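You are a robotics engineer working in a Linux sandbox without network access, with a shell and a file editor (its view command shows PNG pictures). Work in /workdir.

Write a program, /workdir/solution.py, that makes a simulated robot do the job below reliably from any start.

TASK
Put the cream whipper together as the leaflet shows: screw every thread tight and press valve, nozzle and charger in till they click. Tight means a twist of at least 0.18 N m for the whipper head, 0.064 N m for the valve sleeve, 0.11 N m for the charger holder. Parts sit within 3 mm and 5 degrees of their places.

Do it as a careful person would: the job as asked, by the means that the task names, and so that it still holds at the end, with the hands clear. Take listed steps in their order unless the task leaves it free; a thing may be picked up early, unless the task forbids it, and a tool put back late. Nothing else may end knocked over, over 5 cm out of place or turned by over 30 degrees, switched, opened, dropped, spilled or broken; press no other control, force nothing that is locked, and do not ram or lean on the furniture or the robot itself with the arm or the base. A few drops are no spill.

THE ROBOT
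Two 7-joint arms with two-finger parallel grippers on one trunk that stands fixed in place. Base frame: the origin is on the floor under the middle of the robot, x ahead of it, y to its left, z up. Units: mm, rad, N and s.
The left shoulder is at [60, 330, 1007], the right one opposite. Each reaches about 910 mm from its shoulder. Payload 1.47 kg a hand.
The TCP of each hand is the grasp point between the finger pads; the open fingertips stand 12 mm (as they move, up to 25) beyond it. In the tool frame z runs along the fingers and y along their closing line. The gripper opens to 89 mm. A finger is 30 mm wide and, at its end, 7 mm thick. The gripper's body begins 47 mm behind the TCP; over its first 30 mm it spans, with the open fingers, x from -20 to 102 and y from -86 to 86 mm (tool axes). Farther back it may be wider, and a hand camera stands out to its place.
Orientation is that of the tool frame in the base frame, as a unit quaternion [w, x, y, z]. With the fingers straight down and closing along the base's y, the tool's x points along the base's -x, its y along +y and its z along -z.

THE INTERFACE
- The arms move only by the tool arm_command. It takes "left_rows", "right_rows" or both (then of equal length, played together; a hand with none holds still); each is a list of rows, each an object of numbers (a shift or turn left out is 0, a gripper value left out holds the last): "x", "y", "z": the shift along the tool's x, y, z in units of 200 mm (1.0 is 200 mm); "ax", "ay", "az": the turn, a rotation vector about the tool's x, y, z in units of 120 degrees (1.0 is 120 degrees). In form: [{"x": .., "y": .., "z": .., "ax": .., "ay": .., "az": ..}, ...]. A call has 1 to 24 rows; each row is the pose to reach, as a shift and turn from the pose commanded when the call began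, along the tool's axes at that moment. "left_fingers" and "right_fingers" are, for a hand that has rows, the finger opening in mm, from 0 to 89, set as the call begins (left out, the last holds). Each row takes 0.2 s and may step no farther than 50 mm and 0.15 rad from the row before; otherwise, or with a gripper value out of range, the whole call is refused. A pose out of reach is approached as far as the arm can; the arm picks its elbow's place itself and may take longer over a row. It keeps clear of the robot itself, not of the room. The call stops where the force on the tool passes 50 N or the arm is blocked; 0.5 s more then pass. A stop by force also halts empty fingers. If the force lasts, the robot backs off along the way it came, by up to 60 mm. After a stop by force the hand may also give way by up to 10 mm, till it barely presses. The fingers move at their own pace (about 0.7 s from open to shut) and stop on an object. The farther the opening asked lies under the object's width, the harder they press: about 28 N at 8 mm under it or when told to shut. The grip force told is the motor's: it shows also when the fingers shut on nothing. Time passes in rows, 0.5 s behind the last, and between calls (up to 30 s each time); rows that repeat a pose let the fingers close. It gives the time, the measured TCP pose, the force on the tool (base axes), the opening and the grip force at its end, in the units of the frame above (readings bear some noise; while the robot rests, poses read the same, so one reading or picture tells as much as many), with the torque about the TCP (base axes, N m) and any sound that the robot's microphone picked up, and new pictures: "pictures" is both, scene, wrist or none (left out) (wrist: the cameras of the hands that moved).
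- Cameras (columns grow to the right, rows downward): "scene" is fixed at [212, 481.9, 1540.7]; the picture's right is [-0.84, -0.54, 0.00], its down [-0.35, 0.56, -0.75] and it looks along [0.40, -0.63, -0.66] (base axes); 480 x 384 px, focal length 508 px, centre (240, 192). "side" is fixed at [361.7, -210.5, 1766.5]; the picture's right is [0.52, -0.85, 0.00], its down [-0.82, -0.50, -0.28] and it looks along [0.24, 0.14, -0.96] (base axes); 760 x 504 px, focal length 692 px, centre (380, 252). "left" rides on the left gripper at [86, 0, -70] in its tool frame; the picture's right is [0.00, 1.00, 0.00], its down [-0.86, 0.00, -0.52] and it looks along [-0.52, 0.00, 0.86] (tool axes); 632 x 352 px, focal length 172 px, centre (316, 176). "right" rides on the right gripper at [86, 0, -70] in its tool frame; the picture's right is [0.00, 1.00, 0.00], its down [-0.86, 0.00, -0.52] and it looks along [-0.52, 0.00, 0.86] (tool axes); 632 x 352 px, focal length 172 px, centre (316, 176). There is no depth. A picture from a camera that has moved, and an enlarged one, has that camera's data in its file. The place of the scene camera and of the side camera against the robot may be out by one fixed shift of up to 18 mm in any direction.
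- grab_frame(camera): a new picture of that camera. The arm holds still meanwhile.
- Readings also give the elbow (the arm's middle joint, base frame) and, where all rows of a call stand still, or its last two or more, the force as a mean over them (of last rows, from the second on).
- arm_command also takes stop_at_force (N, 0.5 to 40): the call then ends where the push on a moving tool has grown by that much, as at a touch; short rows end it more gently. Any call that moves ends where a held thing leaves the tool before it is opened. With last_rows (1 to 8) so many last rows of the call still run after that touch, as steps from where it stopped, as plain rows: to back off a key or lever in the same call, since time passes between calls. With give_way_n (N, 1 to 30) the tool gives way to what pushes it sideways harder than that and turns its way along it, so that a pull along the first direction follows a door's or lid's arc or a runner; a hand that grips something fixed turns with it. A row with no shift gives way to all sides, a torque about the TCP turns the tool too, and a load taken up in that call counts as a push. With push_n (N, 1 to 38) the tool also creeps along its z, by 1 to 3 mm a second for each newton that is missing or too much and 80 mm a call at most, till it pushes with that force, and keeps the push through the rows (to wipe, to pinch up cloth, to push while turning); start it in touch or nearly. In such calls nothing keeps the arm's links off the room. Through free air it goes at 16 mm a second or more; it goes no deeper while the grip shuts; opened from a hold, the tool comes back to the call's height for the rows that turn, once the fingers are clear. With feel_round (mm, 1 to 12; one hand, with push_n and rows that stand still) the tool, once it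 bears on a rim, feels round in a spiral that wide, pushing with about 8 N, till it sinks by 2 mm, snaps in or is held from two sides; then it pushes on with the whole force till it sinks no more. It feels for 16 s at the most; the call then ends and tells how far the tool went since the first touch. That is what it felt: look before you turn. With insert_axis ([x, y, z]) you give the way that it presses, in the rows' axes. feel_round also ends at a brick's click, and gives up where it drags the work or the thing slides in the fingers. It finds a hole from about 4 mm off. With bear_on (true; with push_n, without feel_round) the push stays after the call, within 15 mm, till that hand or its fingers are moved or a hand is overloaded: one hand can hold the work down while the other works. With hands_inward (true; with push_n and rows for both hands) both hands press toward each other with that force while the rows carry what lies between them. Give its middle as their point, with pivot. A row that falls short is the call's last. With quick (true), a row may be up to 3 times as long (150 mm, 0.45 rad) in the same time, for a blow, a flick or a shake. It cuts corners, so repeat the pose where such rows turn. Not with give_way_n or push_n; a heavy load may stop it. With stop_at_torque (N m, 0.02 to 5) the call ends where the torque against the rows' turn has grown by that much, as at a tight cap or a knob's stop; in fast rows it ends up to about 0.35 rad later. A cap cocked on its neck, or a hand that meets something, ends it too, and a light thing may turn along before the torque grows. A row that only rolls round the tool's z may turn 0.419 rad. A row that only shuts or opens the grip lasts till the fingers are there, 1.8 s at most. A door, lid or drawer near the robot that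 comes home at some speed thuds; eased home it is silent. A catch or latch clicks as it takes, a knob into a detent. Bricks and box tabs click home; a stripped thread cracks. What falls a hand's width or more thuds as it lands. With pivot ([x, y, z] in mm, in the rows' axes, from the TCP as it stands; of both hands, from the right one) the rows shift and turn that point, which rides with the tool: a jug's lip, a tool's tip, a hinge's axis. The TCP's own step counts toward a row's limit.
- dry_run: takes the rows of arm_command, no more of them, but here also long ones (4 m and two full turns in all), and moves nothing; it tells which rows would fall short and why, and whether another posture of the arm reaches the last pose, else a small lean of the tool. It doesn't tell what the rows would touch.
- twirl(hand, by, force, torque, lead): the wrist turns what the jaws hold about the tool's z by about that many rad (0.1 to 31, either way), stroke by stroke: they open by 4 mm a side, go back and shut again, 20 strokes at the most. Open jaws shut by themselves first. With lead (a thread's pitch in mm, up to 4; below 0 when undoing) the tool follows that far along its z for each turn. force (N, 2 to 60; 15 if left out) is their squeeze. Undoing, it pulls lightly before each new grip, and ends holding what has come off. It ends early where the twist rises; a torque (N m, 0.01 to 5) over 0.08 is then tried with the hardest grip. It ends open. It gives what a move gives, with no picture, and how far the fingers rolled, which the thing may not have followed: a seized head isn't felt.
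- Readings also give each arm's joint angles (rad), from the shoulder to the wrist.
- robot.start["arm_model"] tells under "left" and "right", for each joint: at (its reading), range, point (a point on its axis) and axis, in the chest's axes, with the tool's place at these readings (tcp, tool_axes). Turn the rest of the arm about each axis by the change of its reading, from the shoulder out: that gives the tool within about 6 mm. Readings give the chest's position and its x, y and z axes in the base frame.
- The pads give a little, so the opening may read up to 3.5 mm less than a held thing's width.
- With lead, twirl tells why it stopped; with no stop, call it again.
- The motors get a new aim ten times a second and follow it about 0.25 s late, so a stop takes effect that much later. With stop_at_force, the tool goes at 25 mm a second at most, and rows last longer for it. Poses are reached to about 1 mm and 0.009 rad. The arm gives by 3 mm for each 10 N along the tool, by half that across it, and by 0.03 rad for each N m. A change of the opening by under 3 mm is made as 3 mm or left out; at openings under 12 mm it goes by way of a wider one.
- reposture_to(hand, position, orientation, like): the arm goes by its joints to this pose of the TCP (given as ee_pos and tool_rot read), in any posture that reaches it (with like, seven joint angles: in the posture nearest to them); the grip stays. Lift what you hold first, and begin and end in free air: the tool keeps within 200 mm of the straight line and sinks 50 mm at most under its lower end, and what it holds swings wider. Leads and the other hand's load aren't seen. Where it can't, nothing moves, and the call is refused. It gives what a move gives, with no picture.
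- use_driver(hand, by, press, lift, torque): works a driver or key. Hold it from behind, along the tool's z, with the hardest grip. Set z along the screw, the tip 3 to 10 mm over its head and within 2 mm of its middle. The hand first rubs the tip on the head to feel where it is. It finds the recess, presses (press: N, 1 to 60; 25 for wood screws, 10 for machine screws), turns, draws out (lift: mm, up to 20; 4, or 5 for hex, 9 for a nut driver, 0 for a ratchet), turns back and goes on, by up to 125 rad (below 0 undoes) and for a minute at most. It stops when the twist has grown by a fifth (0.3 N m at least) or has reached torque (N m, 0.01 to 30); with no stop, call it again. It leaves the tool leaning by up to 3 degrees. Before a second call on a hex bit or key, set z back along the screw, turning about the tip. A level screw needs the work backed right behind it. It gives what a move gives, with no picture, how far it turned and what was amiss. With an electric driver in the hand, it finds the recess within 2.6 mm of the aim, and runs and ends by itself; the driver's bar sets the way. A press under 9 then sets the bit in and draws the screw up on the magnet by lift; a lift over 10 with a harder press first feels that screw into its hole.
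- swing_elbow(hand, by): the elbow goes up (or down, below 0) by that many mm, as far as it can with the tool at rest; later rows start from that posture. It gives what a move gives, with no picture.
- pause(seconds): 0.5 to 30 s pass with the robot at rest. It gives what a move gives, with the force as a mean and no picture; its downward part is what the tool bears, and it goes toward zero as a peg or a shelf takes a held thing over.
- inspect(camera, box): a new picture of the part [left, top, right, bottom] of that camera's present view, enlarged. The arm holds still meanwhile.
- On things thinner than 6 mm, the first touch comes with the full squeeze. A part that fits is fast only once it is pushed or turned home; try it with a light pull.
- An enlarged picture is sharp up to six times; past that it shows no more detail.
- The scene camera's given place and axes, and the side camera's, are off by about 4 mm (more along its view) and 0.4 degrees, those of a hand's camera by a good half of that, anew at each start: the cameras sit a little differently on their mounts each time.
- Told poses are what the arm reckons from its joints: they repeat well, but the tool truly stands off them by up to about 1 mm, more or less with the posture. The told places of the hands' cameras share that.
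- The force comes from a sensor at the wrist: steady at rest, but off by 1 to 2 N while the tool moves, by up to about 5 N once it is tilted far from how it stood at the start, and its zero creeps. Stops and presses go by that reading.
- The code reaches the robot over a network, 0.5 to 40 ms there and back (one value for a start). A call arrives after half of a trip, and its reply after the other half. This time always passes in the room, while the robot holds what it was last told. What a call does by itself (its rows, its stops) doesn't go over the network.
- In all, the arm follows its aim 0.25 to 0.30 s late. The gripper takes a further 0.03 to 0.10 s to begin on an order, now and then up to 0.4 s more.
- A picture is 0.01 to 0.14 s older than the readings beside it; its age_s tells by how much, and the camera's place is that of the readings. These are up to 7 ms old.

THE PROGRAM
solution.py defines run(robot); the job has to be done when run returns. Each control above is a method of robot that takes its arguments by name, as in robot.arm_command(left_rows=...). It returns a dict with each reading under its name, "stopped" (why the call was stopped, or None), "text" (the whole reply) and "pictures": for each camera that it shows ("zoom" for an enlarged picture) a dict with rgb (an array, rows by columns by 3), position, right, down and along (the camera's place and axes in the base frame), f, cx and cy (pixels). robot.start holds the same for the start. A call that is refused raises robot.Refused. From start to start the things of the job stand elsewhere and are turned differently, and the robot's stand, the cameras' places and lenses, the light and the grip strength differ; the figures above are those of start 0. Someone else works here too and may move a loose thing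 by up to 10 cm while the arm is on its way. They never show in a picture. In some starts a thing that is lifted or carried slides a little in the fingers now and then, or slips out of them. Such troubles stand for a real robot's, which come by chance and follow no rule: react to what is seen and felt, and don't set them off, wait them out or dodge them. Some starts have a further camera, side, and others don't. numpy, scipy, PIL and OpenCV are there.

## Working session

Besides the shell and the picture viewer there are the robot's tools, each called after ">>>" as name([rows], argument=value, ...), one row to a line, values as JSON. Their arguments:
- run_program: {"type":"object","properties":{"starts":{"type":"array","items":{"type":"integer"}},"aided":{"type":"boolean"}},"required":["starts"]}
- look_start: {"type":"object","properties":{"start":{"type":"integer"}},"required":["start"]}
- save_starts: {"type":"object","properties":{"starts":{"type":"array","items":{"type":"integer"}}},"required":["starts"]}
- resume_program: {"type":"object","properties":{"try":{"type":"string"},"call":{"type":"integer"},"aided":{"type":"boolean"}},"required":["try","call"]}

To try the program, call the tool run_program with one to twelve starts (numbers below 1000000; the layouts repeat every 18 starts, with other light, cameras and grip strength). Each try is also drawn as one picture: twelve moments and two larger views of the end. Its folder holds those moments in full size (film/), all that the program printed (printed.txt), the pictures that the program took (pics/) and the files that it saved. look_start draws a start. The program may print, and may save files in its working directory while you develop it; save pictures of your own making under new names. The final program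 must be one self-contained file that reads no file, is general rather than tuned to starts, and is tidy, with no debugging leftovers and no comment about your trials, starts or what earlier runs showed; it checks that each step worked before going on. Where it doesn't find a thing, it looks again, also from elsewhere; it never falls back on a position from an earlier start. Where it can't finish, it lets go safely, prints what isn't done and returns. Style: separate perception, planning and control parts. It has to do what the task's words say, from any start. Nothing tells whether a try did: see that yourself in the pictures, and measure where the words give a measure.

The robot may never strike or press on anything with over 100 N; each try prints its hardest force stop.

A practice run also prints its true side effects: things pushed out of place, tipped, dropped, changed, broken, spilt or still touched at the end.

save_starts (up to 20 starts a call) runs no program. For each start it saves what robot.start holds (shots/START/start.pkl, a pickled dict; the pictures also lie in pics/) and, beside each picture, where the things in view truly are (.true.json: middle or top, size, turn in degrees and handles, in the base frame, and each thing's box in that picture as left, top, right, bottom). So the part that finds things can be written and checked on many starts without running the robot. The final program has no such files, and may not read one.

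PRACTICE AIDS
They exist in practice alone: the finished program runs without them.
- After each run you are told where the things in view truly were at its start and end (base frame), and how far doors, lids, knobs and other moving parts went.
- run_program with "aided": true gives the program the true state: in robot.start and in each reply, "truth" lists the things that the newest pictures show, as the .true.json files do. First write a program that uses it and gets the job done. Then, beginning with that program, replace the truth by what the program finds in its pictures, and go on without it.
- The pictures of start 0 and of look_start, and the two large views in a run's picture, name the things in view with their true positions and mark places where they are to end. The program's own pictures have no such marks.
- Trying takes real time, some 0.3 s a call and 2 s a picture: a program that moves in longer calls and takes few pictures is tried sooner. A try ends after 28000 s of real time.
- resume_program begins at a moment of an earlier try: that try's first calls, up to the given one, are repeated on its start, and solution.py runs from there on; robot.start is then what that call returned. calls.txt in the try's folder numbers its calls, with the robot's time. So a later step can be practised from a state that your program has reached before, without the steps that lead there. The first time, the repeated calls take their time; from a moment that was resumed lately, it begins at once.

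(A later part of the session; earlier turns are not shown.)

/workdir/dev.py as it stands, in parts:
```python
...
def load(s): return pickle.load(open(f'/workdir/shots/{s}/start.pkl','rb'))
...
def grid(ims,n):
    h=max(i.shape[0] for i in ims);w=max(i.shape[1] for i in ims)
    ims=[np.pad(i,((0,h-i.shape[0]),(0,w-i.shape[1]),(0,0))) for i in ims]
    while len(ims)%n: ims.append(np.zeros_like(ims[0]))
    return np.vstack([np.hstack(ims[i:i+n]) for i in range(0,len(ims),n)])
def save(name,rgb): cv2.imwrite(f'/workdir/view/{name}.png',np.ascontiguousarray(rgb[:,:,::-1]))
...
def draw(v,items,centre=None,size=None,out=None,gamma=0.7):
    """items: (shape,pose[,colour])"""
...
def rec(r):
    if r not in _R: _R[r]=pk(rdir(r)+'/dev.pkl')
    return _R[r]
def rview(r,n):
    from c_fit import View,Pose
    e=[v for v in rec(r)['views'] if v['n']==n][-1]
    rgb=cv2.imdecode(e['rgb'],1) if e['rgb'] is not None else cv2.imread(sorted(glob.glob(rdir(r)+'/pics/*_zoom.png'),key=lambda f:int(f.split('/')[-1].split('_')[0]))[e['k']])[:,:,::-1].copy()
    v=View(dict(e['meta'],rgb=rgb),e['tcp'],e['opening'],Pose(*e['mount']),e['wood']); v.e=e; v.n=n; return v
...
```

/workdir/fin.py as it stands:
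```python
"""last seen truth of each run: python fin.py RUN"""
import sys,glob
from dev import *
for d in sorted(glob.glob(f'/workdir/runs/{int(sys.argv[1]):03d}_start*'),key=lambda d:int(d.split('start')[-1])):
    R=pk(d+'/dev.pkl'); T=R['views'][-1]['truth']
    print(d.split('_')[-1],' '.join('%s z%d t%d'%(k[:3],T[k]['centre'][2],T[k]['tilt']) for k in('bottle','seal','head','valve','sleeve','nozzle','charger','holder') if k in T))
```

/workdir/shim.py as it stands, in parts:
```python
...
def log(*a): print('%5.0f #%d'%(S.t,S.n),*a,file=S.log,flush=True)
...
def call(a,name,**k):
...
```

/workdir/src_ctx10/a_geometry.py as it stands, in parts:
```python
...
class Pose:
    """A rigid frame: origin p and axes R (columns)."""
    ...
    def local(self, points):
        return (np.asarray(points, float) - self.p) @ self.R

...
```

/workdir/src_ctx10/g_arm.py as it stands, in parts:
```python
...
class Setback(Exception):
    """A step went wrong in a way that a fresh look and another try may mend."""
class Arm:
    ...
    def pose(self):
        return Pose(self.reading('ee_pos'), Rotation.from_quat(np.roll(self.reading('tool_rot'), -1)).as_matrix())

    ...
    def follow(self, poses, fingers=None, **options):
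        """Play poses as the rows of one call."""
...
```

```bash
cd /workdir && cat >> shim.py <<'E'
def butter(p=0.5,most=5,who=('put_on',)):
    """dev: let go of the load at a random row of a carry"""
    f=G.Arm.play; rng=np.random.default_rng(); left=[most]
    def w(a,poses,*r,**k):
        fr=sys._getframe(1)
        if a.load and a.load.part is not BOTTLE and fr.f_code.co_name=='take_route' and fr.f_back.f_back.f_code.co_name in who and left[0] and len(poses)>6 and rng.random()<p:
            left[0]-=1; n=int(rng.integers(3,len(poses)))
            if n>4: f(a,poses[:n-3])
            a.follow(poses[max(n-3,0) if n>4 else 0:n],a.opening+(22 if a.load.part is SEAL else 9)); log('BUTTER',a.load.part.name,a.pose.p); a.call('pause',seconds=1.)
            raise Setback('injected: the held thing left the tool %d'%left[0])
        return f(a,poses,*r,**k)
    G.Arm.play=w
E
cat > solution.py <<'E'
import sys; sys.path.insert(0,'/workdir')
import shim
shim.butter()
def run(robot): shim.run(robot)
E
cat > sm.sh <<'E'
#!/bin/bash
# summary of a batch
cd /workdir; r=$(printf %03d $1)
python fin.py $1 | grep -v "bot z84[78] t0 sea z913 t0 hea z920 t0 val z941 t[01] sle z946 t0 noz z97[45] t[012] cha z96[34] t[012] hol z966 t0"
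grep -E ">> (Setback|While|Not)|heard (thud|crack|pop)|lower False|PRESS|CRASH|BUTTER" runs/${r}_start*/log.txt | grep -v injected | sed "s/runs.${r}_start//; s/.log.txt: *[0-9]*//; s/>> Setback: //; s/stopped in row [0-9]* (\(.\).* hand): the held thing left the tool/slip \1/; s/BUTTER \([a-z]*\).*/B:\1/; s/in \[.*//" | cut -c1-90 | awk '{s=$1; $1=""; if(s!=p){printf "\n%s:",s; p=s}; printf "%s", $0}'; echo
E
chmod +x sm.sh; ./sm.sh 55
```

```text
start91 bot z847 t0 sea z913 t0 hea z920 t0 val z791 t180 sle z801 t90 noz z798 t90 cha z789 t90 hol z794 t90

86: #132 slip l.
87: #75 slip r. #106 slip r. #164 slip r. #483 slip r. #500 slip r.
88: #89 slip r. #369 slip r. #388 the valve cannot be grasped.
90: #337 PRESS swivel 0.59
91: #401 slip r. #423 the valve cannot be grasped. #428 the valve cannot be grasped. #500 not found: valve. #540 the valve cannot be grasped. #544 the valve cannot be grasped. #617 not found: valve. #621 the valve cannot be grasped. #662 the valve cannot be grasped. #676 the valve cannot be grasped. #680 the valve cannot be grasped.
92: #131 slip r. #244 slip r. #261 slip r. #283 the head is not where it was. #401 PRESS swivel 0.67 #443 PRESS valve #453 PRESS square #468 PRESS valve #493 slip r. #611 PRESS square
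93: #349 the sleeve cannot be fitted as it is held. #495 PRESS square
95: #113 the nozzle has moved.
96: #321 PRESS seal #440 PRESS square
```

>>> run_program(starts=[98,99,100,101,102,103,104,105,106,107,108,109], aided=true)

```text
start 98: the program ran to its end; ended at 1287 s after 744 calls; force stops 0; side effects: none; picture: runs/056_start98/film.png
truly, at the start (base frame, mm): whipper bottle middle [657.0, -213.0, 847.0], turned -80.0 degrees; red seal middle [575.0, 6.0, 791.0], turned 95.0 degrees; whipper head middle [742.0, -81.0, 806.0], turned 175.0 degrees; blue valve middle [661.0, 90.0, 797.0], turned 51.0 degrees; valve sleeve middle [742.0, -169.0, 791.0], turned -178.0 degrees; star nozzle middle [553.0, 181.0, 788.0], turned 74.0 degrees; cream charger middle [581.0, -121.0, 789.0], turned -98.0 degrees; charger holder middle [677.0, 172.0, 794.0], turned 178.0 degrees; whipper parts board middle [671.0, 26.0, 794.0], turned -95.0 degrees
truly, at the end (base frame, mm): whipper bottle middle [626.0, -289.0, 847.0], turned -83.0 degrees; red seal middle [626.0, -288.0, 913.0], turned 21.0 degrees; whipper head middle [634.0, -291.0, 920.0], turned -100.0 degrees; blue valve middle [628.0, -273.0, 941.0], turned -90.0 degrees; valve sleeve middle [628.0, -273.0, 946.0], turned -99.0 degrees; star nozzle middle [628.0, -273.0, 974.0], turned -74.0 degrees; cream charger middle [623.0, -304.0, 964.0], turned -161.0 degrees; charger holder middle [623.0, -303.0, 966.0], turned -175.0 degrees
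truly, parts that move: kitchen scale tare button slides from 0 (shut) to 2 (open) mm: -0 at the start, -0 to -0 on the way, -0 at the end; blender speed dial turns from 0 (shut) to 135 (open) degrees: 0 at the start, 0 to 0 on the way, 0 at the end; pulse button slides from 0 (shut) to 3 (open) mm: -0 at the start, -0 to -0 on the way, -0 at the end

start 99: the program ran to its end; ended at 1323 s after 778 calls; force stops 0; side effects: none; picture: runs/056_start99/film.png
truly, at the start (base frame, mm): whipper bottle middle [665.0, -282.0, 847.0], turned -79.0 degrees; red seal middle [561.0, 106.0, 785.0], turned 144.0 degrees; whipper head middle [562.0, -231.0, 800.0], turned 82.0 degrees; blue valve middle [707.0, 126.0, 787.0], turned 140.0 degrees; valve sleeve middle [585.0, -4.0, 801.0], turned -42.0 degrees; star nozzle middle [641.0, 133.0, 788.0], turned 148.0 degrees; cream charger middle [734.0, -263.0, 789.0], turned 151.0 degrees; charger holder middle [577.0, -70.0, 803.0], turned 92.0 degrees; freezer door middle [718.0, 558.0, 1265.0], turned to 0.0 degrees (shut 0.0, open 112.0)
truly, at the end (base frame, mm): whipper bottle middle [579.0, -324.0, 847.0], turned -118.0 degrees; red seal middle [579.0, -323.0, 913.0], turned 26.0 degrees; whipper head middle [588.0, -325.0, 920.0], turned -96.0 degrees; blue valve middle [581.0, -308.0, 941.0], turned 54.0 degrees; valve sleeve middle [581.0, -308.0, 946.0], turned -106.0 degrees; star nozzle middle [581.0, -308.0, 974.0], turned -70.0 degrees; cream charger middle [578.0, -338.0, 964.0], turned 54.0 degrees; charger holder middle [578.0, -338.0, 966.0], turned -85.0 degrees
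truly, parts that move: freezer door turns from 0 (shut) to 112 (open) degrees: 0 at the start, 0 to 0 on the way, 0 at the end; kitchen scale tare button slides from 0 (shut) to 2 (open) mm: -0 at the start, -0 to -0 on the way, -0 at the end; blender speed dial turns from 0 (shut) to 135 (open) degrees: 0 at the start, 0 to 0 on the way, 0 at the end; pulse button slides from 0 (shut) to 3 (open) mm: -0 at the start, -0 to -0 on the way, -0 at the end

start 100: the program ran to its end; ended at 1383 s after 828 calls; force stops 0; side effects: none; picture: runs/056_start100/film.png
truly, at the start (base frame, mm): whipper bottle middle [637.0, -69.0, 847.0], turned -90.0 degrees; red seal middle [640.0, -179.0, 785.0], turned -103.0 degrees; whipper head middle [622.0, 53.0, 800.0], turned 63.0 degrees; blue valve middle [514.0, 3.0, 787.0], turned 81.0 degrees; valve sleeve middle [459.0, 268.0, 791.0], turned -157.0 degrees; star nozzle middle [515.0, 76.0, 788.0], turned -116.0 degrees; cream charger middle [619.0, 322.0, 789.0], turned 84.0 degrees; charger holder middle [705.0, -53.0, 793.0], turned -167.0 degrees; whipper parts board middle [598.0, 192.0, 794.0], turned -96.0 degrees; kitchen scale tare button middle [754.0, 215.0, 799.0], slid to -0.0 (shut 0.0, open 2.0)
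truly, at the end (base frame, mm): whipper bottle middle [573.0, -336.0, 847.0], turned -94.0 degrees; red seal middle [574.0, -337.0, 913.0], turned -88.0 degrees; whipper head middle [582.0, -334.0, 920.0], turned -75.0 degrees; blue valve middle [569.0, -321.0, 941.0], turned -74.0 degrees; valve sleeve middle [569.0, -321.0, 946.0], turned 96.0 degrees; star nozzle middle [569.0, -321.0, 974.0], turned -62.0 degrees; cream charger middle [577.0, -350.0, 964.0], turned 85.0 degrees; charger holder middle [577.0, -350.0, 966.0], turned -131.0 degrees
truly, parts that move: kitchen scale tare button slides from 0 (shut) to 2 (open) mm: -0 at the start, -0 to -0 on the way, -0 at the end; blender speed dial turns from 0 (shut) to 135 (open) degrees: 0 at the start, 0 to 0 on the way, 0 at the end; pulse button slides from 0 (shut) to 3 (open) mm: -0 at the start, -0 to -0 on the way, -0 at the end

start 101: the program ran to its end; ended at 1459 s after 893 calls; force stops 0; side effects: none; picture: runs/056_start101/film.png
truly, at the start (base frame, mm): whipper bottle middle [616.0, -86.0, 847.0], turned -90.0 degrees; red seal middle [484.0, 4.0, 785.0], turned -174.0 degrees; whipper head middle [663.0, 24.0, 800.0], turned 75.0 degrees; blue valve middle [587.0, 139.0, 797.0], turned 175.0 degrees; valve sleeve middle [604.0, 320.0, 791.0], turned -144.0 degrees; star nozzle middle [661.0, 335.0, 788.0], turned 136.0 degrees; cream charger middle [545.0, 201.0, 799.0], turned -93.0 degrees; charger holder middle [633.0, 92.0, 803.0], turned 33.0 degrees
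truly, at the end (base frame, mm): whipper bottle middle [575.0, -340.0, 847.0], turned -97.0 degrees; red seal middle [575.0, -340.0, 913.0], turned -21.0 degrees; whipper head middle [584.0, -341.0, 920.0], turned -101.0 degrees; blue valve middle [578.0, -324.0, 941.0], turned 42.0 degrees; valve sleeve middle [578.0, -324.0, 946.0], turned -77.0 degrees; star nozzle middle [578.0, -324.0, 974.0], turned -79.0 degrees; cream charger middle [572.0, -354.0, 964.0], turned -64.0 degrees; charger holder middle [572.0, -354.0, 966.0], turned -113.0 degrees
truly, parts that move: kitchen scale tare button slides from 0 (shut) to 2 (open) mm: -0 at the start, -0 to -0 on the way, -0 at the end; blender speed dial turns from 0 (shut) to 135 (open) degrees: 0 at the start, 0 to 0 on the way, 0 at the end

start 102: the program ran to its end; ended at 1227 s after 760 calls; force stops 0; side effects: none; picture: runs/056_start102/film.png
truly, at the start (base frame, mm): whipper bottle middle [686.0, -60.0, 847.0], turned -110.0 degrees; red seal middle [570.0, 338.0, 785.0], turned 171.0 degrees; whipper head middle [552.0, 10.0, 800.0], turned 53.0 degrees; blue valve middle [650.0, 47.0, 787.0], turned 90.0 degrees; valve sleeve middle [518.0, 96.0, 791.0], turned 92.0 degrees; star nozzle middle [520.0, 231.0, 788.0], turned -133.0 degrees; cream charger middle [731.0, 291.0, 796.0], turned -35.0 degrees; charger holder middle [519.0, 191.0, 793.0], turned 43.0 degrees; whipper parts board middle [639.0, 188.0, 794.0], turned -88.0 degrees
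truly, at the end (base frame, mm): whipper bottle middle [628.0, -291.0, 847.0], turned -147.0 degrees; red seal middle [629.0, -291.0, 913.0], turned 54.0 degrees; whipper head middle [637.0, -292.0, 920.0], turned -94.0 degrees; blue valve middle [630.0, -275.0, 941.0], turned -84.0 degrees; valve sleeve middle [630.0, -275.0, 946.0], turned -81.0 degrees; star nozzle middle [630.0, -276.0, 974.0], turned 21.0 degrees; cream charger middle [627.0, -306.0, 964.0], turned -86.0 degrees; charger holder middle [627.0, -306.0, 966.0], turned -78.0 degrees
truly, parts that move: kitchen scale tare button slides from 0 (shut) to 2 (open) mm: -0 at the start, -0 to -0 on the way, -0 at the end; blender speed dial turns from 0 (shut) to 135 (open) degrees: 0 at the start, 0 to 0 on the way, 0 at the end

start 103: the program ran to its end; ended at 1696 s after 960 calls; force stops 0; side effects: none; picture: runs/056_start103/film.png
truly, at the start (base frame, mm): whipper bottle middle [691.0, -221.0, 847.0], turned -87.0 degrees; red seal middle [601.0, -124.0, 785.0], turned -90.0 degrees; whipper head middle [644.0, 199.0, 800.0], turned 82.0 degrees; blue valve middle [529.0, 111.0, 787.0], turned 166.0 degrees; valve sleeve middle [539.0, -105.0, 791.0], turned 170.0 degrees; star nozzle middle [707.0, 151.0, 788.0], turned 148.0 degrees; cream charger middle [760.0, -56.0, 789.0], turned -89.0 degrees; charger holder middle [601.0, -270.0, 793.0], turned 60.0 degrees
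truly, at the end (base frame, mm): whipper bottle middle [625.0, -290.0, 847.0], turned -92.0 degrees; red seal middle [624.0, -289.0, 913.0], turned -99.0 degrees; whipper head middle [633.0, -292.0, 920.0], turned -103.0 degrees; blue valve middle [628.0, -275.0, 941.0], turned -93.0 degrees; valve sleeve middle [628.0, -275.0, 946.0], turned -114.0 degrees; star nozzle middle [628.0, -275.0, 974.0], turned 55.0 degrees; cream charger middle [621.0, -304.0, 963.0], turned -115.0 degrees; charger holder middle [621.0, -304.0, 966.0], turned 64.0 degrees
truly, parts that move: kitchen scale tare button slides from 0 (shut) to 2 (open) mm: -0 at the start, -0 to -0 on the way, -0 at the end; blender speed dial turns from 0 (shut) to 135 (open) degrees: 0 at the start, 0 to 0 on the way, 0 at the end

start 104: the program ran to its end; ended at 715 s after 430 calls; force stops 0; side effects: none; picture: runs/056_start104/film.png
truly, at the start (base frame, mm): whipper bottle middle [661.0, -143.0, 847.0], turned -82.0 degrees; red seal middle [741.0, -31.0, 785.0], turned -120.0 degrees; whipper head middle [647.0, 96.0, 810.0], turned -36.0 degrees; blue valve middle [519.0, -7.0, 787.0], turned 120.0 degrees; valve sleeve middle [610.0, -76.0, 791.0], turned 98.0 degrees; star nozzle middle [726.0, 137.0, 799.0], turned 128.0 degrees; cream charger middle [606.0, 298.0, 789.0], turned 111.0 degrees; charger holder middle [524.0, 36.0, 793.0], turned 47.0 degrees; freezer door middle [718.0, 708.0, 1265.0], turned to 0.0 degrees (shut 0.0, open 112.0)
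truly, at the end (base frame, mm): whipper bottle middle [626.0, -291.0, 847.0], turned -92.0 degrees; red seal middle [627.0, -291.0, 913.0], turned -45.0 degrees; whipper head middle [635.0, -292.0, 920.0], turned -96.0 degrees; blue valve middle [781.0, -288.0, 787.0], turned -98.0 degrees; valve sleeve middle [610.0, -76.0, 791.0], turned 98.0 degrees; star nozzle middle [658.0, -15.0, 788.0], turned 69.0 degrees; cream charger middle [697.0, -195.0, 789.0], turned 135.0 degrees; charger holder middle [614.0, -396.0, 794.0], turned -135.0 degrees; leaflet middle [896.0, -105.0, 913.0], turned -90.0 degrees; teaspoon middle [892.0, -426.0, 834.0], turned -75.0 degrees; small black cup middle [898.0, -455.0, 808.0], turned -90.0 degrees; whipper parts board middle [645.0, 125.0, 794.0], turned -90.0 degrees; pineapple piece middle [1010.0, -407.0, 815.0], turned 48.0 degrees; pineapple piece middle [1034.0, -382.0, 814.0], turned 98.0 degrees; kitchen scale tare button middle [804.0, 165.0, 799.0], slid to -0.0 (shut 0.0, open 2.0); pineapple piece middle [1030.0, -401.0, 814.0], turned -24.0 degrees
truly, parts that move: freezer door turns from 0 (shut) to 112 (open) degrees: 0 at the start, 0 to 0 on the way, 0 at the end; kitchen scale tare button slides from 0 (shut) to 2 (open) mm: -0 at the start, -0 to -0 on the way, -0 at the end; blender speed dial turns from 0 (shut) to 135 (open) degrees: 0 at the start, 0 to 0 on the way, 0 at the end

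start 105: the program ran to its end; ended at 1406 s after 801 calls; force stops 0; side effects: none; picture: runs/056_start105/film.png
truly, at the start (base frame, mm): whipper bottle middle [658.0, -165.0, 847.0], turned -74.0 degrees; red seal middle [557.0, -202.0, 785.0], turned 78.0 degrees; whipper head middle [514.0, -58.0, 800.0], turned 81.0 degrees; blue valve middle [676.0, -86.0, 787.0], turned 116.0 degrees; valve sleeve middle [721.0, -65.0, 791.0], turned 73.0 degrees; star nozzle middle [480.0, 21.0, 788.0], turned -178.0 degrees; cream charger middle [477.0, 102.0, 789.0], turned 48.0 degrees; charger holder middle [467.0, 197.0, 793.0], turned -86.0 degrees; whipper parts board middle [595.0, 75.0, 794.0], turned -90.0 degrees
truly, at the end (base frame, mm): whipper bottle middle [578.0, -337.0, 847.0], turned -74.0 degrees; red seal middle [578.0, -337.0, 913.0], turned 69.0 degrees; whipper head middle [586.0, -338.0, 920.0], turned -97.0 degrees; blue valve middle [580.0, -321.0, 941.0], turned 71.0 degrees; valve sleeve middle [580.0, -321.0, 946.0], turned -55.0 degrees; star nozzle middle [579.0, -321.0, 974.0], turned -122.0 degrees; cream charger middle [576.0, -351.0, 964.0], turned -43.0 degrees; charger holder middle [576.0, -351.0, 966.0], turned -96.0 degrees
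truly, parts that move: kitchen scale tare button slides from 0 (shut) to 2 (open) mm: -0 at the start, -0 to -0 on the way, -0 at the end; blender speed dial turns from 0 (shut) to 135 (open) degrees: 0 at the start, 0 to 0 on the way, 0 at the end; pulse button slides from 0 (shut) to 3 (open) mm: -0 at the start, -0 to -0 on the way, -0 at the end

start 106: the program ran to its end; ended at 1251 s after 709 calls; force stops 0; side effects: none; picture: runs/056_start106/film.png
truly, at the start (base frame, mm): whipper bottle middle [710.0, -231.0, 847.0], turned -81.0 degrees; red seal middle [552.0, 184.0, 785.0], turned -18.0 degrees; whipper head middle [597.0, -152.0, 800.0], turned -4.0 degrees; blue valve middle [582.0, 10.0, 797.0], turned 81.0 degrees; valve sleeve middle [652.0, -39.0, 801.0], turned -2.0 degrees; star nozzle middle [509.0, 20.0, 788.0], turned -177.0 degrees; cream charger middle [614.0, 168.0, 789.0], turned 79.0 degrees; charger holder middle [513.0, -26.0, 793.0], turned 155.0 degrees; whipper parts board middle [662.0, 12.0, 794.0], turned -90.0 degrees
truly, at the end (base frame, mm): whipper bottle middle [626.0, -293.0, 847.0], turned -81.0 degrees; red seal middle [626.0, -294.0, 913.0], turned -5.0 degrees; whipper head middle [635.0, -290.0, 920.0], turned -71.0 degrees; blue valve middle [621.0, -278.0, 941.0], turned -173.0 degrees; valve sleeve middle [621.0, -278.0, 946.0], turned -93.0 degrees; star nozzle middle [621.0, -278.0, 974.0], turned -154.0 degrees; cream charger middle [631.0, -307.0, 964.0], turned 78.0 degrees; charger holder middle [631.0, -307.0, 966.0], turned -157.0 degrees
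truly, parts that move: kitchen scale tare button slides from 0 (shut) to 2 (open) mm: -0 at the start, -0 to -0 on the way, -0 at the end; blender speed dial turns from 0 (shut) to 135 (open) degrees: 0 at the start, 0 to 0 on the way, 0 at the end; pulse button slides from 0 (shut) to 3 (open) mm: -0 at the start, -0 to -0 on the way, -0 at the end

start 107: the program ran to its end; ended at 1667 s after 904 calls; force stops 0; side effects: none; picture: runs/056_start107/film.png
truly, at the start (base frame, mm): whipper bottle middle [647.0, -125.0, 847.0], turned -110.0 degrees; red seal middle [504.0, -60.0, 785.0], turned 133.0 degrees; whipper head middle [657.0, 260.0, 800.0], turned 29.0 degrees; blue valve middle [497.0, 254.0, 787.0], turned 69.0 degrees; valve sleeve middle [717.0, 5.0, 791.0], turned -164.0 degrees; star nozzle middle [571.0, -46.0, 788.0], turned 53.0 degrees; cream charger middle [558.0, -120.0, 789.0], turned -145.0 degrees; charger holder middle [502.0, 71.0, 799.0], turned 147.0 degrees; whipper parts board middle [608.0, 107.0, 794.0], turned -86.0 degrees
truly, at the end (base frame, mm): whipper bottle middle [581.0, -322.0, 847.0], turned -113.0 degrees; red seal middle [582.0, -321.0, 913.0], turned 178.0 degrees; whipper head middle [589.0, -325.0, 920.0], turned -116.0 degrees; blue valve middle [588.0, -307.0, 941.0], turned -129.0 degrees; valve sleeve middle [588.0, -307.0, 946.0], turned -17.0 degrees; star nozzle middle [588.0, -307.0, 974.0], turned -94.0 degrees; cream charger middle [575.0, -335.0, 964.0], turned -127.0 degrees; charger holder middle [575.0, -335.0, 966.0], turned -156.0 degrees
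truly, parts that move: kitchen scale tare button slides from 0 (shut) to 2 (open) mm: -0 at the start, -0 to -0 on the way, -0 at the end; blender speed dial turns from 0 (shut) to 135 (open) degrees: 0 at the start, 0 to 0 on the way, 0 at the end; pulse button slides from 0 (shut) to 3 (open) mm: -0 at the start, -0 to -0 on the way, -0 at the end

start 108: the program ran to its end; ended at 1485 s after 838 calls; force stops 0; side effects: none; picture: runs/056_start108/film.png
truly, at the start (base frame, mm): whipper bottle middle [659.0, -172.0, 847.0], turned -69.0 degrees; red seal middle [489.0, -59.0, 785.0], turned 77.0 degrees; whipper head middle [666.0, -51.0, 802.0], turned -10.0 degrees; blue valve middle [707.0, 148.0, 787.0], turned 72.0 degrees; valve sleeve middle [546.0, -48.0, 791.0], turned -157.0 degrees; star nozzle middle [686.0, 213.0, 788.0], turned 165.0 degrees; cream charger middle [561.0, 47.0, 799.0], turned 178.0 degrees; charger holder middle [647.0, 53.0, 804.0], turned -111.0 degrees; freezer door middle [668.0, 658.0, 1265.0], turned to 0.0 degrees (shut 0.0, open 112.0)
truly, at the end (base frame, mm): whipper bottle middle [580.0, -336.0, 847.0], turned -74.0 degrees; red seal middle [580.0, -336.0, 913.0], turned 109.0 degrees; whipper head middle [588.0, -337.0, 920.0], turned -100.0 degrees; blue valve middle [582.0, -320.0, 941.0], turned 141.0 degrees; valve sleeve middle [582.0, -320.0, 946.0], turned -68.0 degrees; star nozzle middle [582.0, -320.0, 974.0], turned -116.0 degrees; cream charger middle [577.0, -350.0, 964.0], turned 81.0 degrees; charger holder middle [577.0, -350.0, 966.0], turned -90.0 degrees
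truly, parts that move: freezer door turns from 0 (shut) to 112 (open) degrees: 0 at the start, 0 to 0 on the way, 0 at the end; kitchen scale tare button slides from 0 (shut) to 2 (open) mm: -0 at the start, -0 to -0 on the way, -0 at the end; blender speed dial turns from 0 (shut) to 135 (open) degrees: 0 at the start, 0 to 0 on the way, 0 at the end; pulse button slides from 0 (shut) to 3 (open) mm: -0 at the start, -0 to -0 on the way, -0 at the end

start 109: the program ran to its end; ended at 891 s after 474 calls; force stops 0; side effects: none; picture: runs/056_start109/film.png
truly, at the start (base frame, mm): whipper bottle middle [708.0, -292.0, 847.0], turned -96.0 degrees; red seal middle [531.0, -135.0, 785.0], turned -108.0 degrees; whipper head middle [686.0, -177.0, 800.0], turned 105.0 degrees; blue valve middle [600.0, -190.0, 787.0], turned 88.0 degrees; valve sleeve middle [693.0, 129.0, 791.0], turned 126.0 degrees; star nozzle middle [609.0, 109.0, 788.0], turned 143.0 degrees; cream charger middle [542.0, 27.0, 789.0], turned 171.0 degrees; charger holder middle [726.0, 74.0, 803.0], turned 98.0 degrees
truly, at the end (base frame, mm): whipper bottle middle [627.0, -291.0, 847.0], turned -96.0 degrees; red seal middle [626.0, -290.0, 913.0], turned 21.0 degrees; whipper head middle [783.0, -179.0, 806.0], turned 110.0 degrees; blue valve middle [657.0, -97.0, 797.0], turned 90.0 degrees; valve sleeve middle [636.0, 19.0, 801.0], turned 90.0 degrees; star nozzle middle [618.0, -39.0, 798.0], turned 90.0 degrees; cream charger middle [717.0, -359.0, 789.0], turned -180.0 degrees; charger holder middle [617.0, -458.0, 794.0], turned -88.0 degrees; leaflet middle [893.0, -266.0, 913.0], turned -89.0 degrees; whipper parts board middle [648.0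, -33.0, 794.0], turned -91.0 degrees; kitchen scale tare button middle [804.0, 15.0, 799.0], slid to -0.0 (shut 0.0, open 2.0); teaspoon middle [892.0, -576.0, 834.0], turned -75.0 degrees; small black cup middle [898.0, -605.0, 808.0], turned -90.0 degrees; pineapple piece middle [1045.0, -510.0, 815.0], turned 63.0 degrees; kitchen scale middle [890.0, 70.0, 789.0], turned -90.0 degrees; steel saucepan middle [1068.0, -494.0, 840.0], turned 82.0 degrees
truly, parts that move: kitchen scale tare button slides from 0 (shut) to 2 (open) mm: -0 at the start, -0 to -0 on the way, -0 at the end; blender speed dial turns from 0 (shut) to 135 (open) degrees: 0 at the start, 0 to 0 on the way, 0 at the end
```

```bash
cd /workdir; ./sm.sh 56; for s in 104 109; do tac runs/056_start$s/log.txt | sed '/BUTTER/q' | tac | grep -v " -$\|whipper s\|survey" | cut -c1-130 | head -24; done
```

```text
start104 bot z847 t0 sea z913 t0 hea z920 t0 val z787 t90 sle z791 t90 noz z788 t99 cha z789 t90 hol z794 t90
start109 bot z847 t0 sea z913 t0 hea z806 t149 val z797 t90 sle z801 t90 noz z798 t90 cha z789 t90 hol z794 t90

100: #231 B:head #263 B:head #281 B:head #302 B:head #318 B:head #468 slip r. #516 the sleeve cannot be fitted as it is held. #628 PRESS nozzle #681 slip r. #697 slip r.
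101: #223 B:seal #250 B:seal #264 the seal is not where it was. #362 B:seal #498 B:valve #636 heard thud #636 B:nozzle #646 the nozzle is not where it was.
102: #285 B:seal #333 B:seal #375 B:head #466 PRESS swivel 0.60
103: #70 the holder has moved. #198 the fingers met something on their way to the nozzle. #292 slip r. #328 the head cannot be fitted as it is held. #346 heard thud #346 B:head #597 heard thud #597 B:nozzle #653 B:charger #723 B:holder #757 B:holder #768 the holder is not where it was.
104: #235 B:seal #387 B:valve #408 the valve cannot be grasped. #412 the valve cannot be grasped. #417 the valve cannot be grasped. #430 the valve cannot be grasped.
105: #210 B:seal #225 B:seal #245 B:seal #286 B:head #304 the head is not where it was. #492 heard thud #492 B:valve
106: #237 the head cannot be fitted as it is held. #334 B:valve #375 B:sleeve #472 B:nozzle #488 B:nozzle #553 heard thud, thud, thud #553 B:charger #604 slip r.
107: #95 slip l. #212 the hand fell short of its goal. #225 B:seal #270 B:seal #299 PRESS seal #322 B:head #353 the head cannot be grasped. #397 the head cannot be grasped. #408 the head cannot be grasped. #510 slip r. #642 B:sleeve #662 B:sleeve
108: #235 the fingers did not close on the seal. #239 the hand fell short of its goal. #282 B:head #452 B:valve #508 B:sleeve #667 B:charger #686 B:charger
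109: #247 there is no free way for the hand. #260 B:seal #338 slip r. #389 heard thud #389 B:seal #430 B:head #452 the head cannot be grasped. #456 the head cannot be grasped. #460 the head cannot be grasped. #474 the head cannot be grasped.
98: #514 slip r. #532 B:charger #584 heard thud #584 B:holder #621 heard thud, thud #621 B:holder
99: #105 slip r. #155 the fingers did not close on the valve. #256 the head cannot be fitted as it is held. #354 PRESS swivel 0.71 #382 B:valve #448 B:sleeve #465 B:sleeve #503 B:sleeve #637 heard thud #638 slip r.
  625 #387 BUTTER valve [ 735.3 -298.2  858.3]
  626 #388 >> Setback: injected: the held thing left the tool 3.
  642 #395   see valve at [ 777.3 -282.4  786.7] tilt90 az-100 ERR[-3.7  5.6 -0.3] t90 s0.60 [392, 395]
  652 #401   see valve at [ 780.5 -289.1  786.8] tilt90 az172 ERR[-0.5 -1.1 -0.2] t90 s0.96 [397, 401]
  667 #408 >> Setback: the valve cannot be grasped.
  678 #412   see valve at [ 780.6 -289.3  786.7] tilt90 az171 ERR[-0.4 -1.3 -0.3] t90 s0.94 [410, 412]
  678 #412 >> Setback: the valve cannot be grasped.
  691 #417   see valve at [ 780.9 -289.2  786.7] tilt90 az174 ERR[-0.1 -1.2 -0.3] t90 s0.92 [414, 417]
  691 #417 >> Setback: the valve cannot be grasped.
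  699 #421   see valve NONE [419, 421]
  704 #425   see valve at [ 775.3 -291.5  790. ] tilt43 az-2 ERR[-5.7 -3.5  3. ] t90 s0.64 [423, 425]
  715 #430   see valve at [ 780.8 -289.1  786.7] tilt90 az171 ERR[-0.2 -1.1 -0.3] t90 s0.98 [427, 430]
  715 #430 >> Setback: the valve cannot be grasped.
  715 #430 END real 919s cpu 127s
  765 #430 BUTTER head [ 704.4 -183.9  840.5]
  767 #431 >> Setback: injected: the held thing left the tool 2.
  782 #439   see head at [ 777.4 -180.3  810. ] tilt148 az78 ERR[-5.6 -1.3  4. ] t149 dyaw5 s0.64 [435, 439]
  796 #444   see head at [ 780.9 -177.8  806.5] tilt151 az23 ERR[-2.1  1.2  0.5] t149 dyaw7 s0.81 [442, 444]
  824 #452 >> Setback: the head cannot be grasped.
  832 #456   see head at [ 781.8 -178.8  805.9] tilt150 az25 ERR[-1.2  0.2 -0.1] t149 dyaw-2 s0.78 [454, 456]
  832 #456 >> Setback: the head cannot be grasped.
  846 #460   see head at [ 781.1 -178.4  806.3] tilt151 az23 ERR[-1.9  0.6  0.3] t149 dyaw5 s0.82 [458, 460]
  846 #460 >> Setback: the head cannot be grasped.
  865 #465   see head NONE [462, 465]
  878 #470   see head at [ 774.3 -178.   809.1] tilt154 az-13 ERR[-8.7  1.   3.1] t149 dyaw33 s1.09 [467, 470]
  890 #474   see head at [ 781.5 -178.3  806.5] tilt150 az21 ERR[-1.5  0.7  0.5] t149 dyaw5 s0.83 [472, 474]
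  890 #474 >> Setback: the head cannot be grasped.
  890 #474 END real 1051s cpu 215s
```

```bash
cd /workdir && cat > v.py <<'E'
from dev import *
from j_job import *
ims=[]
for r,ns,part in (('056_start104',[410,412],VALVE),('056_start109',[454,456],HEAD),('056_start107',None,HEAD)):
    F=[f for f in rec(r)['fits'] if f[3] and (f[2]==ns or ns is None and f[1]=='head' and 330<f[2][0]<353)][-1]
    q=Pose(*F[3]); ims+=[draw(v,[(part,q)],q(part.middle),170*v.f/v.camera.local(q.p)[2],330) for v in (rview(r,n) for n in F[2][:2])]
save('a',grid(ims,4))
E
python v.py; sed -n '/#322 BUTTER/,/head is fitted/p' runs/056_start107/log.txt | grep -v " -$\|whipper s\|survey" | cut -c1-130 | head -24
```

```text
  518 #322 BUTTER head [ 691.1 -264.4  862. ]
  519 #323 >> Setback: injected: the held thing left the tool 2.
  537 #332   see head at [ 769.5 -299.5  816.8] tilt72 az-0 ERR[136.5  -2.5  10.8] t149 dyaw72 s0.81 [328, 332]
  552 #337   see head NONE [335, 337]
  568 #341   see head at [ 773.5 -275.5  810.7] tilt77 az-0 ERR[140.5  21.5   4.7] t149 dyaw-88 s0.53 [339, 341]
  582 #345   see head at [ 775.  -283.4  807. ] tilt79 az-0 ERR[142.   13.6   1. ] t149 dyaw-119 s0.56 [343, 345]
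  610 #353 >> Setback: the head cannot be grasped.
  616 #357   see head NONE [355, 357]
  631 #361   see head at [ 635.3 -296.9  804.1] tilt149 az-81 ERR[ 2.3  0.1 -1.9] t149 dyaw15 s0.81 [359, 361]
  657 #366   see head at [ 633.3 -298.3  805.7] tilt150 az-77 ERR[ 0.3 -1.3 -0.3] t149 dyaw2 s0.87 [363, 366]
  679 #373   see head at [ 631.7 -298.2  806.4] tilt148 az-80 ERR[-1.3 -1.2  0.4] t149 dyaw-1 s0.95 [371, 373]
  694 #379   see holder at [ 678.2 -199.   793.4] tilt90 az-70 ERR[ 0.2 -1.  -0.6] t90 s1.03 [377, 379]
  694 #379 PICK right holder cost0.1 open40 lean0
  698 #382   confirm holder at [ 678.2 -198.8  793.4] tilt90 az-70 ERR[ 0.2 -0.8 -0.6] t90
  705 #386   holds w26.9 f20.8
  705 #386 PUT [ 671.  -192.5  793.4]
  727 #397   see holder at [ 665.5 -187.2  793.3] tilt90 az45 ERR[ 0.5 -1.2 -0.7] t90 s1.09 [392, 395, 397]
  727 #397 >> Setback: the head cannot be grasped.
  737 #401   see head at [ 633.5 -298.4  805.7] tilt149 az-76 ERR[ 0.5 -1.4 -0.3] t149 dyaw-0 s0.90 [399, 401]
  760 #408   see head at [ 632.4 -297.4  806.6] tilt147 az-82 ERR[-0.6 -0.4  0.6] t149 dyaw-2 s0.92 [406, 408]
  760 #408 >> Setback: the head cannot be grasped.
  774 #416   see head at [ 626.6 -281.6  796.2] tilt168 az-33 ERR[-6.4 15.4 -9.8] t149 dyaw-126 s0.73 [413, 416]
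  786 #420   see head at [ 633.1 -298.2  805.5] tilt150 az-77 ERR[ 0.1 -1.2 -0.5] t149 dyaw-0 s0.85 [418, 420]
  806 #427   see head at [ 632.1 -297.1  805.5] tilt152 az-77 ERR[-0.9 -0.1 -0.5] t149 dyaw-2 s0.95 [425, 427]
```

View /workdir/view/a.png

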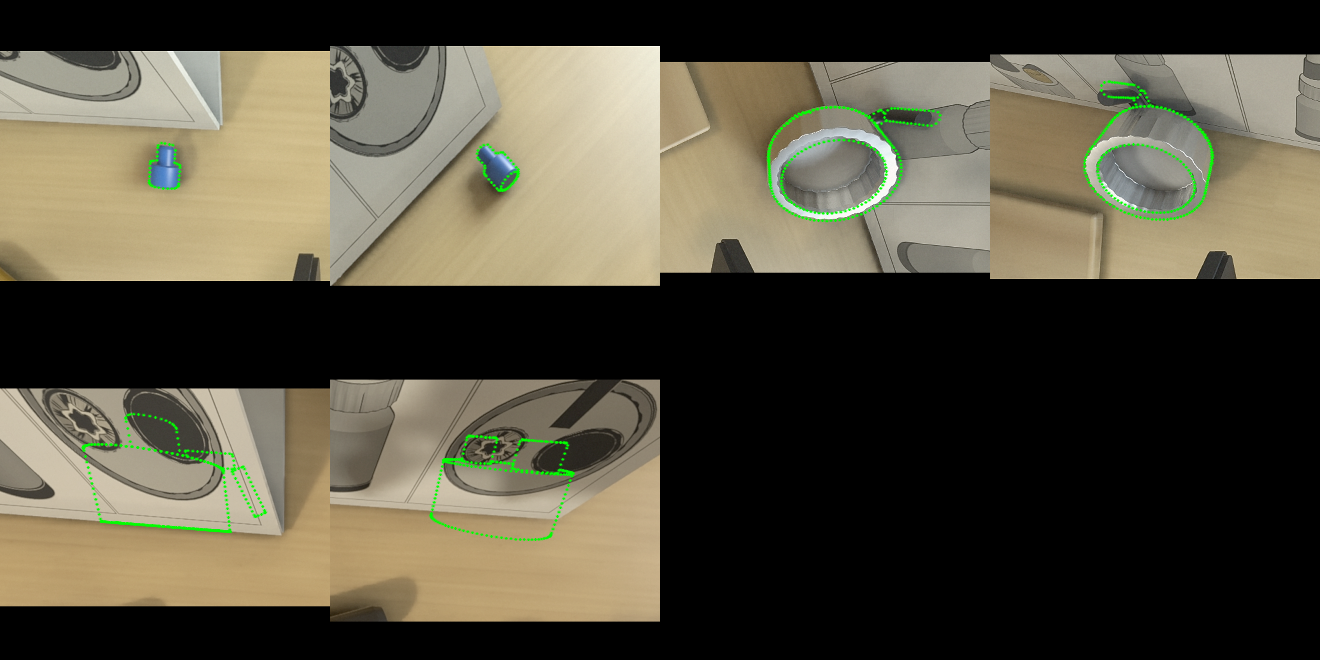

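```bash
cd /workdir && ls && wc -l src/*.py
```

```text
__pycache__
base0.py
build.py
c0.py
c1.py
c2.py
c3.py
c4.py
c5.py
c6.py
c7.py
cal.pkl
collect1.py
dev.py
dry.py
e.py
e1.py
e2.py
e3.py
e4.py
e5.py
e6.py
ed.py
fin.py
final.py
g.py
gs.py
hd.py
hd2.py
ih.py
ih2.py
ih3.py
ih4.py
k0.py
k1.py
k2.py
k3.py
lg.py
mounts.pkl
mt.py
ng.py
p0.py
p1.py
pics
q1.py
q2.py
rc.py
ref.pkl
resume_solution.py
runs
s1.py
s2.py
s3.py
s4.py
shim.py
shim_solution.py
shots
sl.py
sm.sh
solution.py
solution_v1.py
src
src_ctx10
src_ctx8
start0
sv.py
t0.py
t1.py
t10.py
t11.py
t5.py
t6.py
t7.py
t8.py
t9.py
t_seal.py
t_seal2.py
t_site.py
tb.py
tr.sh
v.py
view
xp.py
xs.py
    94 src/a_geometry.py
   233 src/b_shapes.py
   193 src/c_fit.py
   261 src/d_find.py
   156 src/e_kinematics.py
   371 src/f_plan.py
   168 src/g_arm.py
   349 src/h_cell.py
   240 src/i_handle.py
   341 src/j_job.py
  2406 total
```

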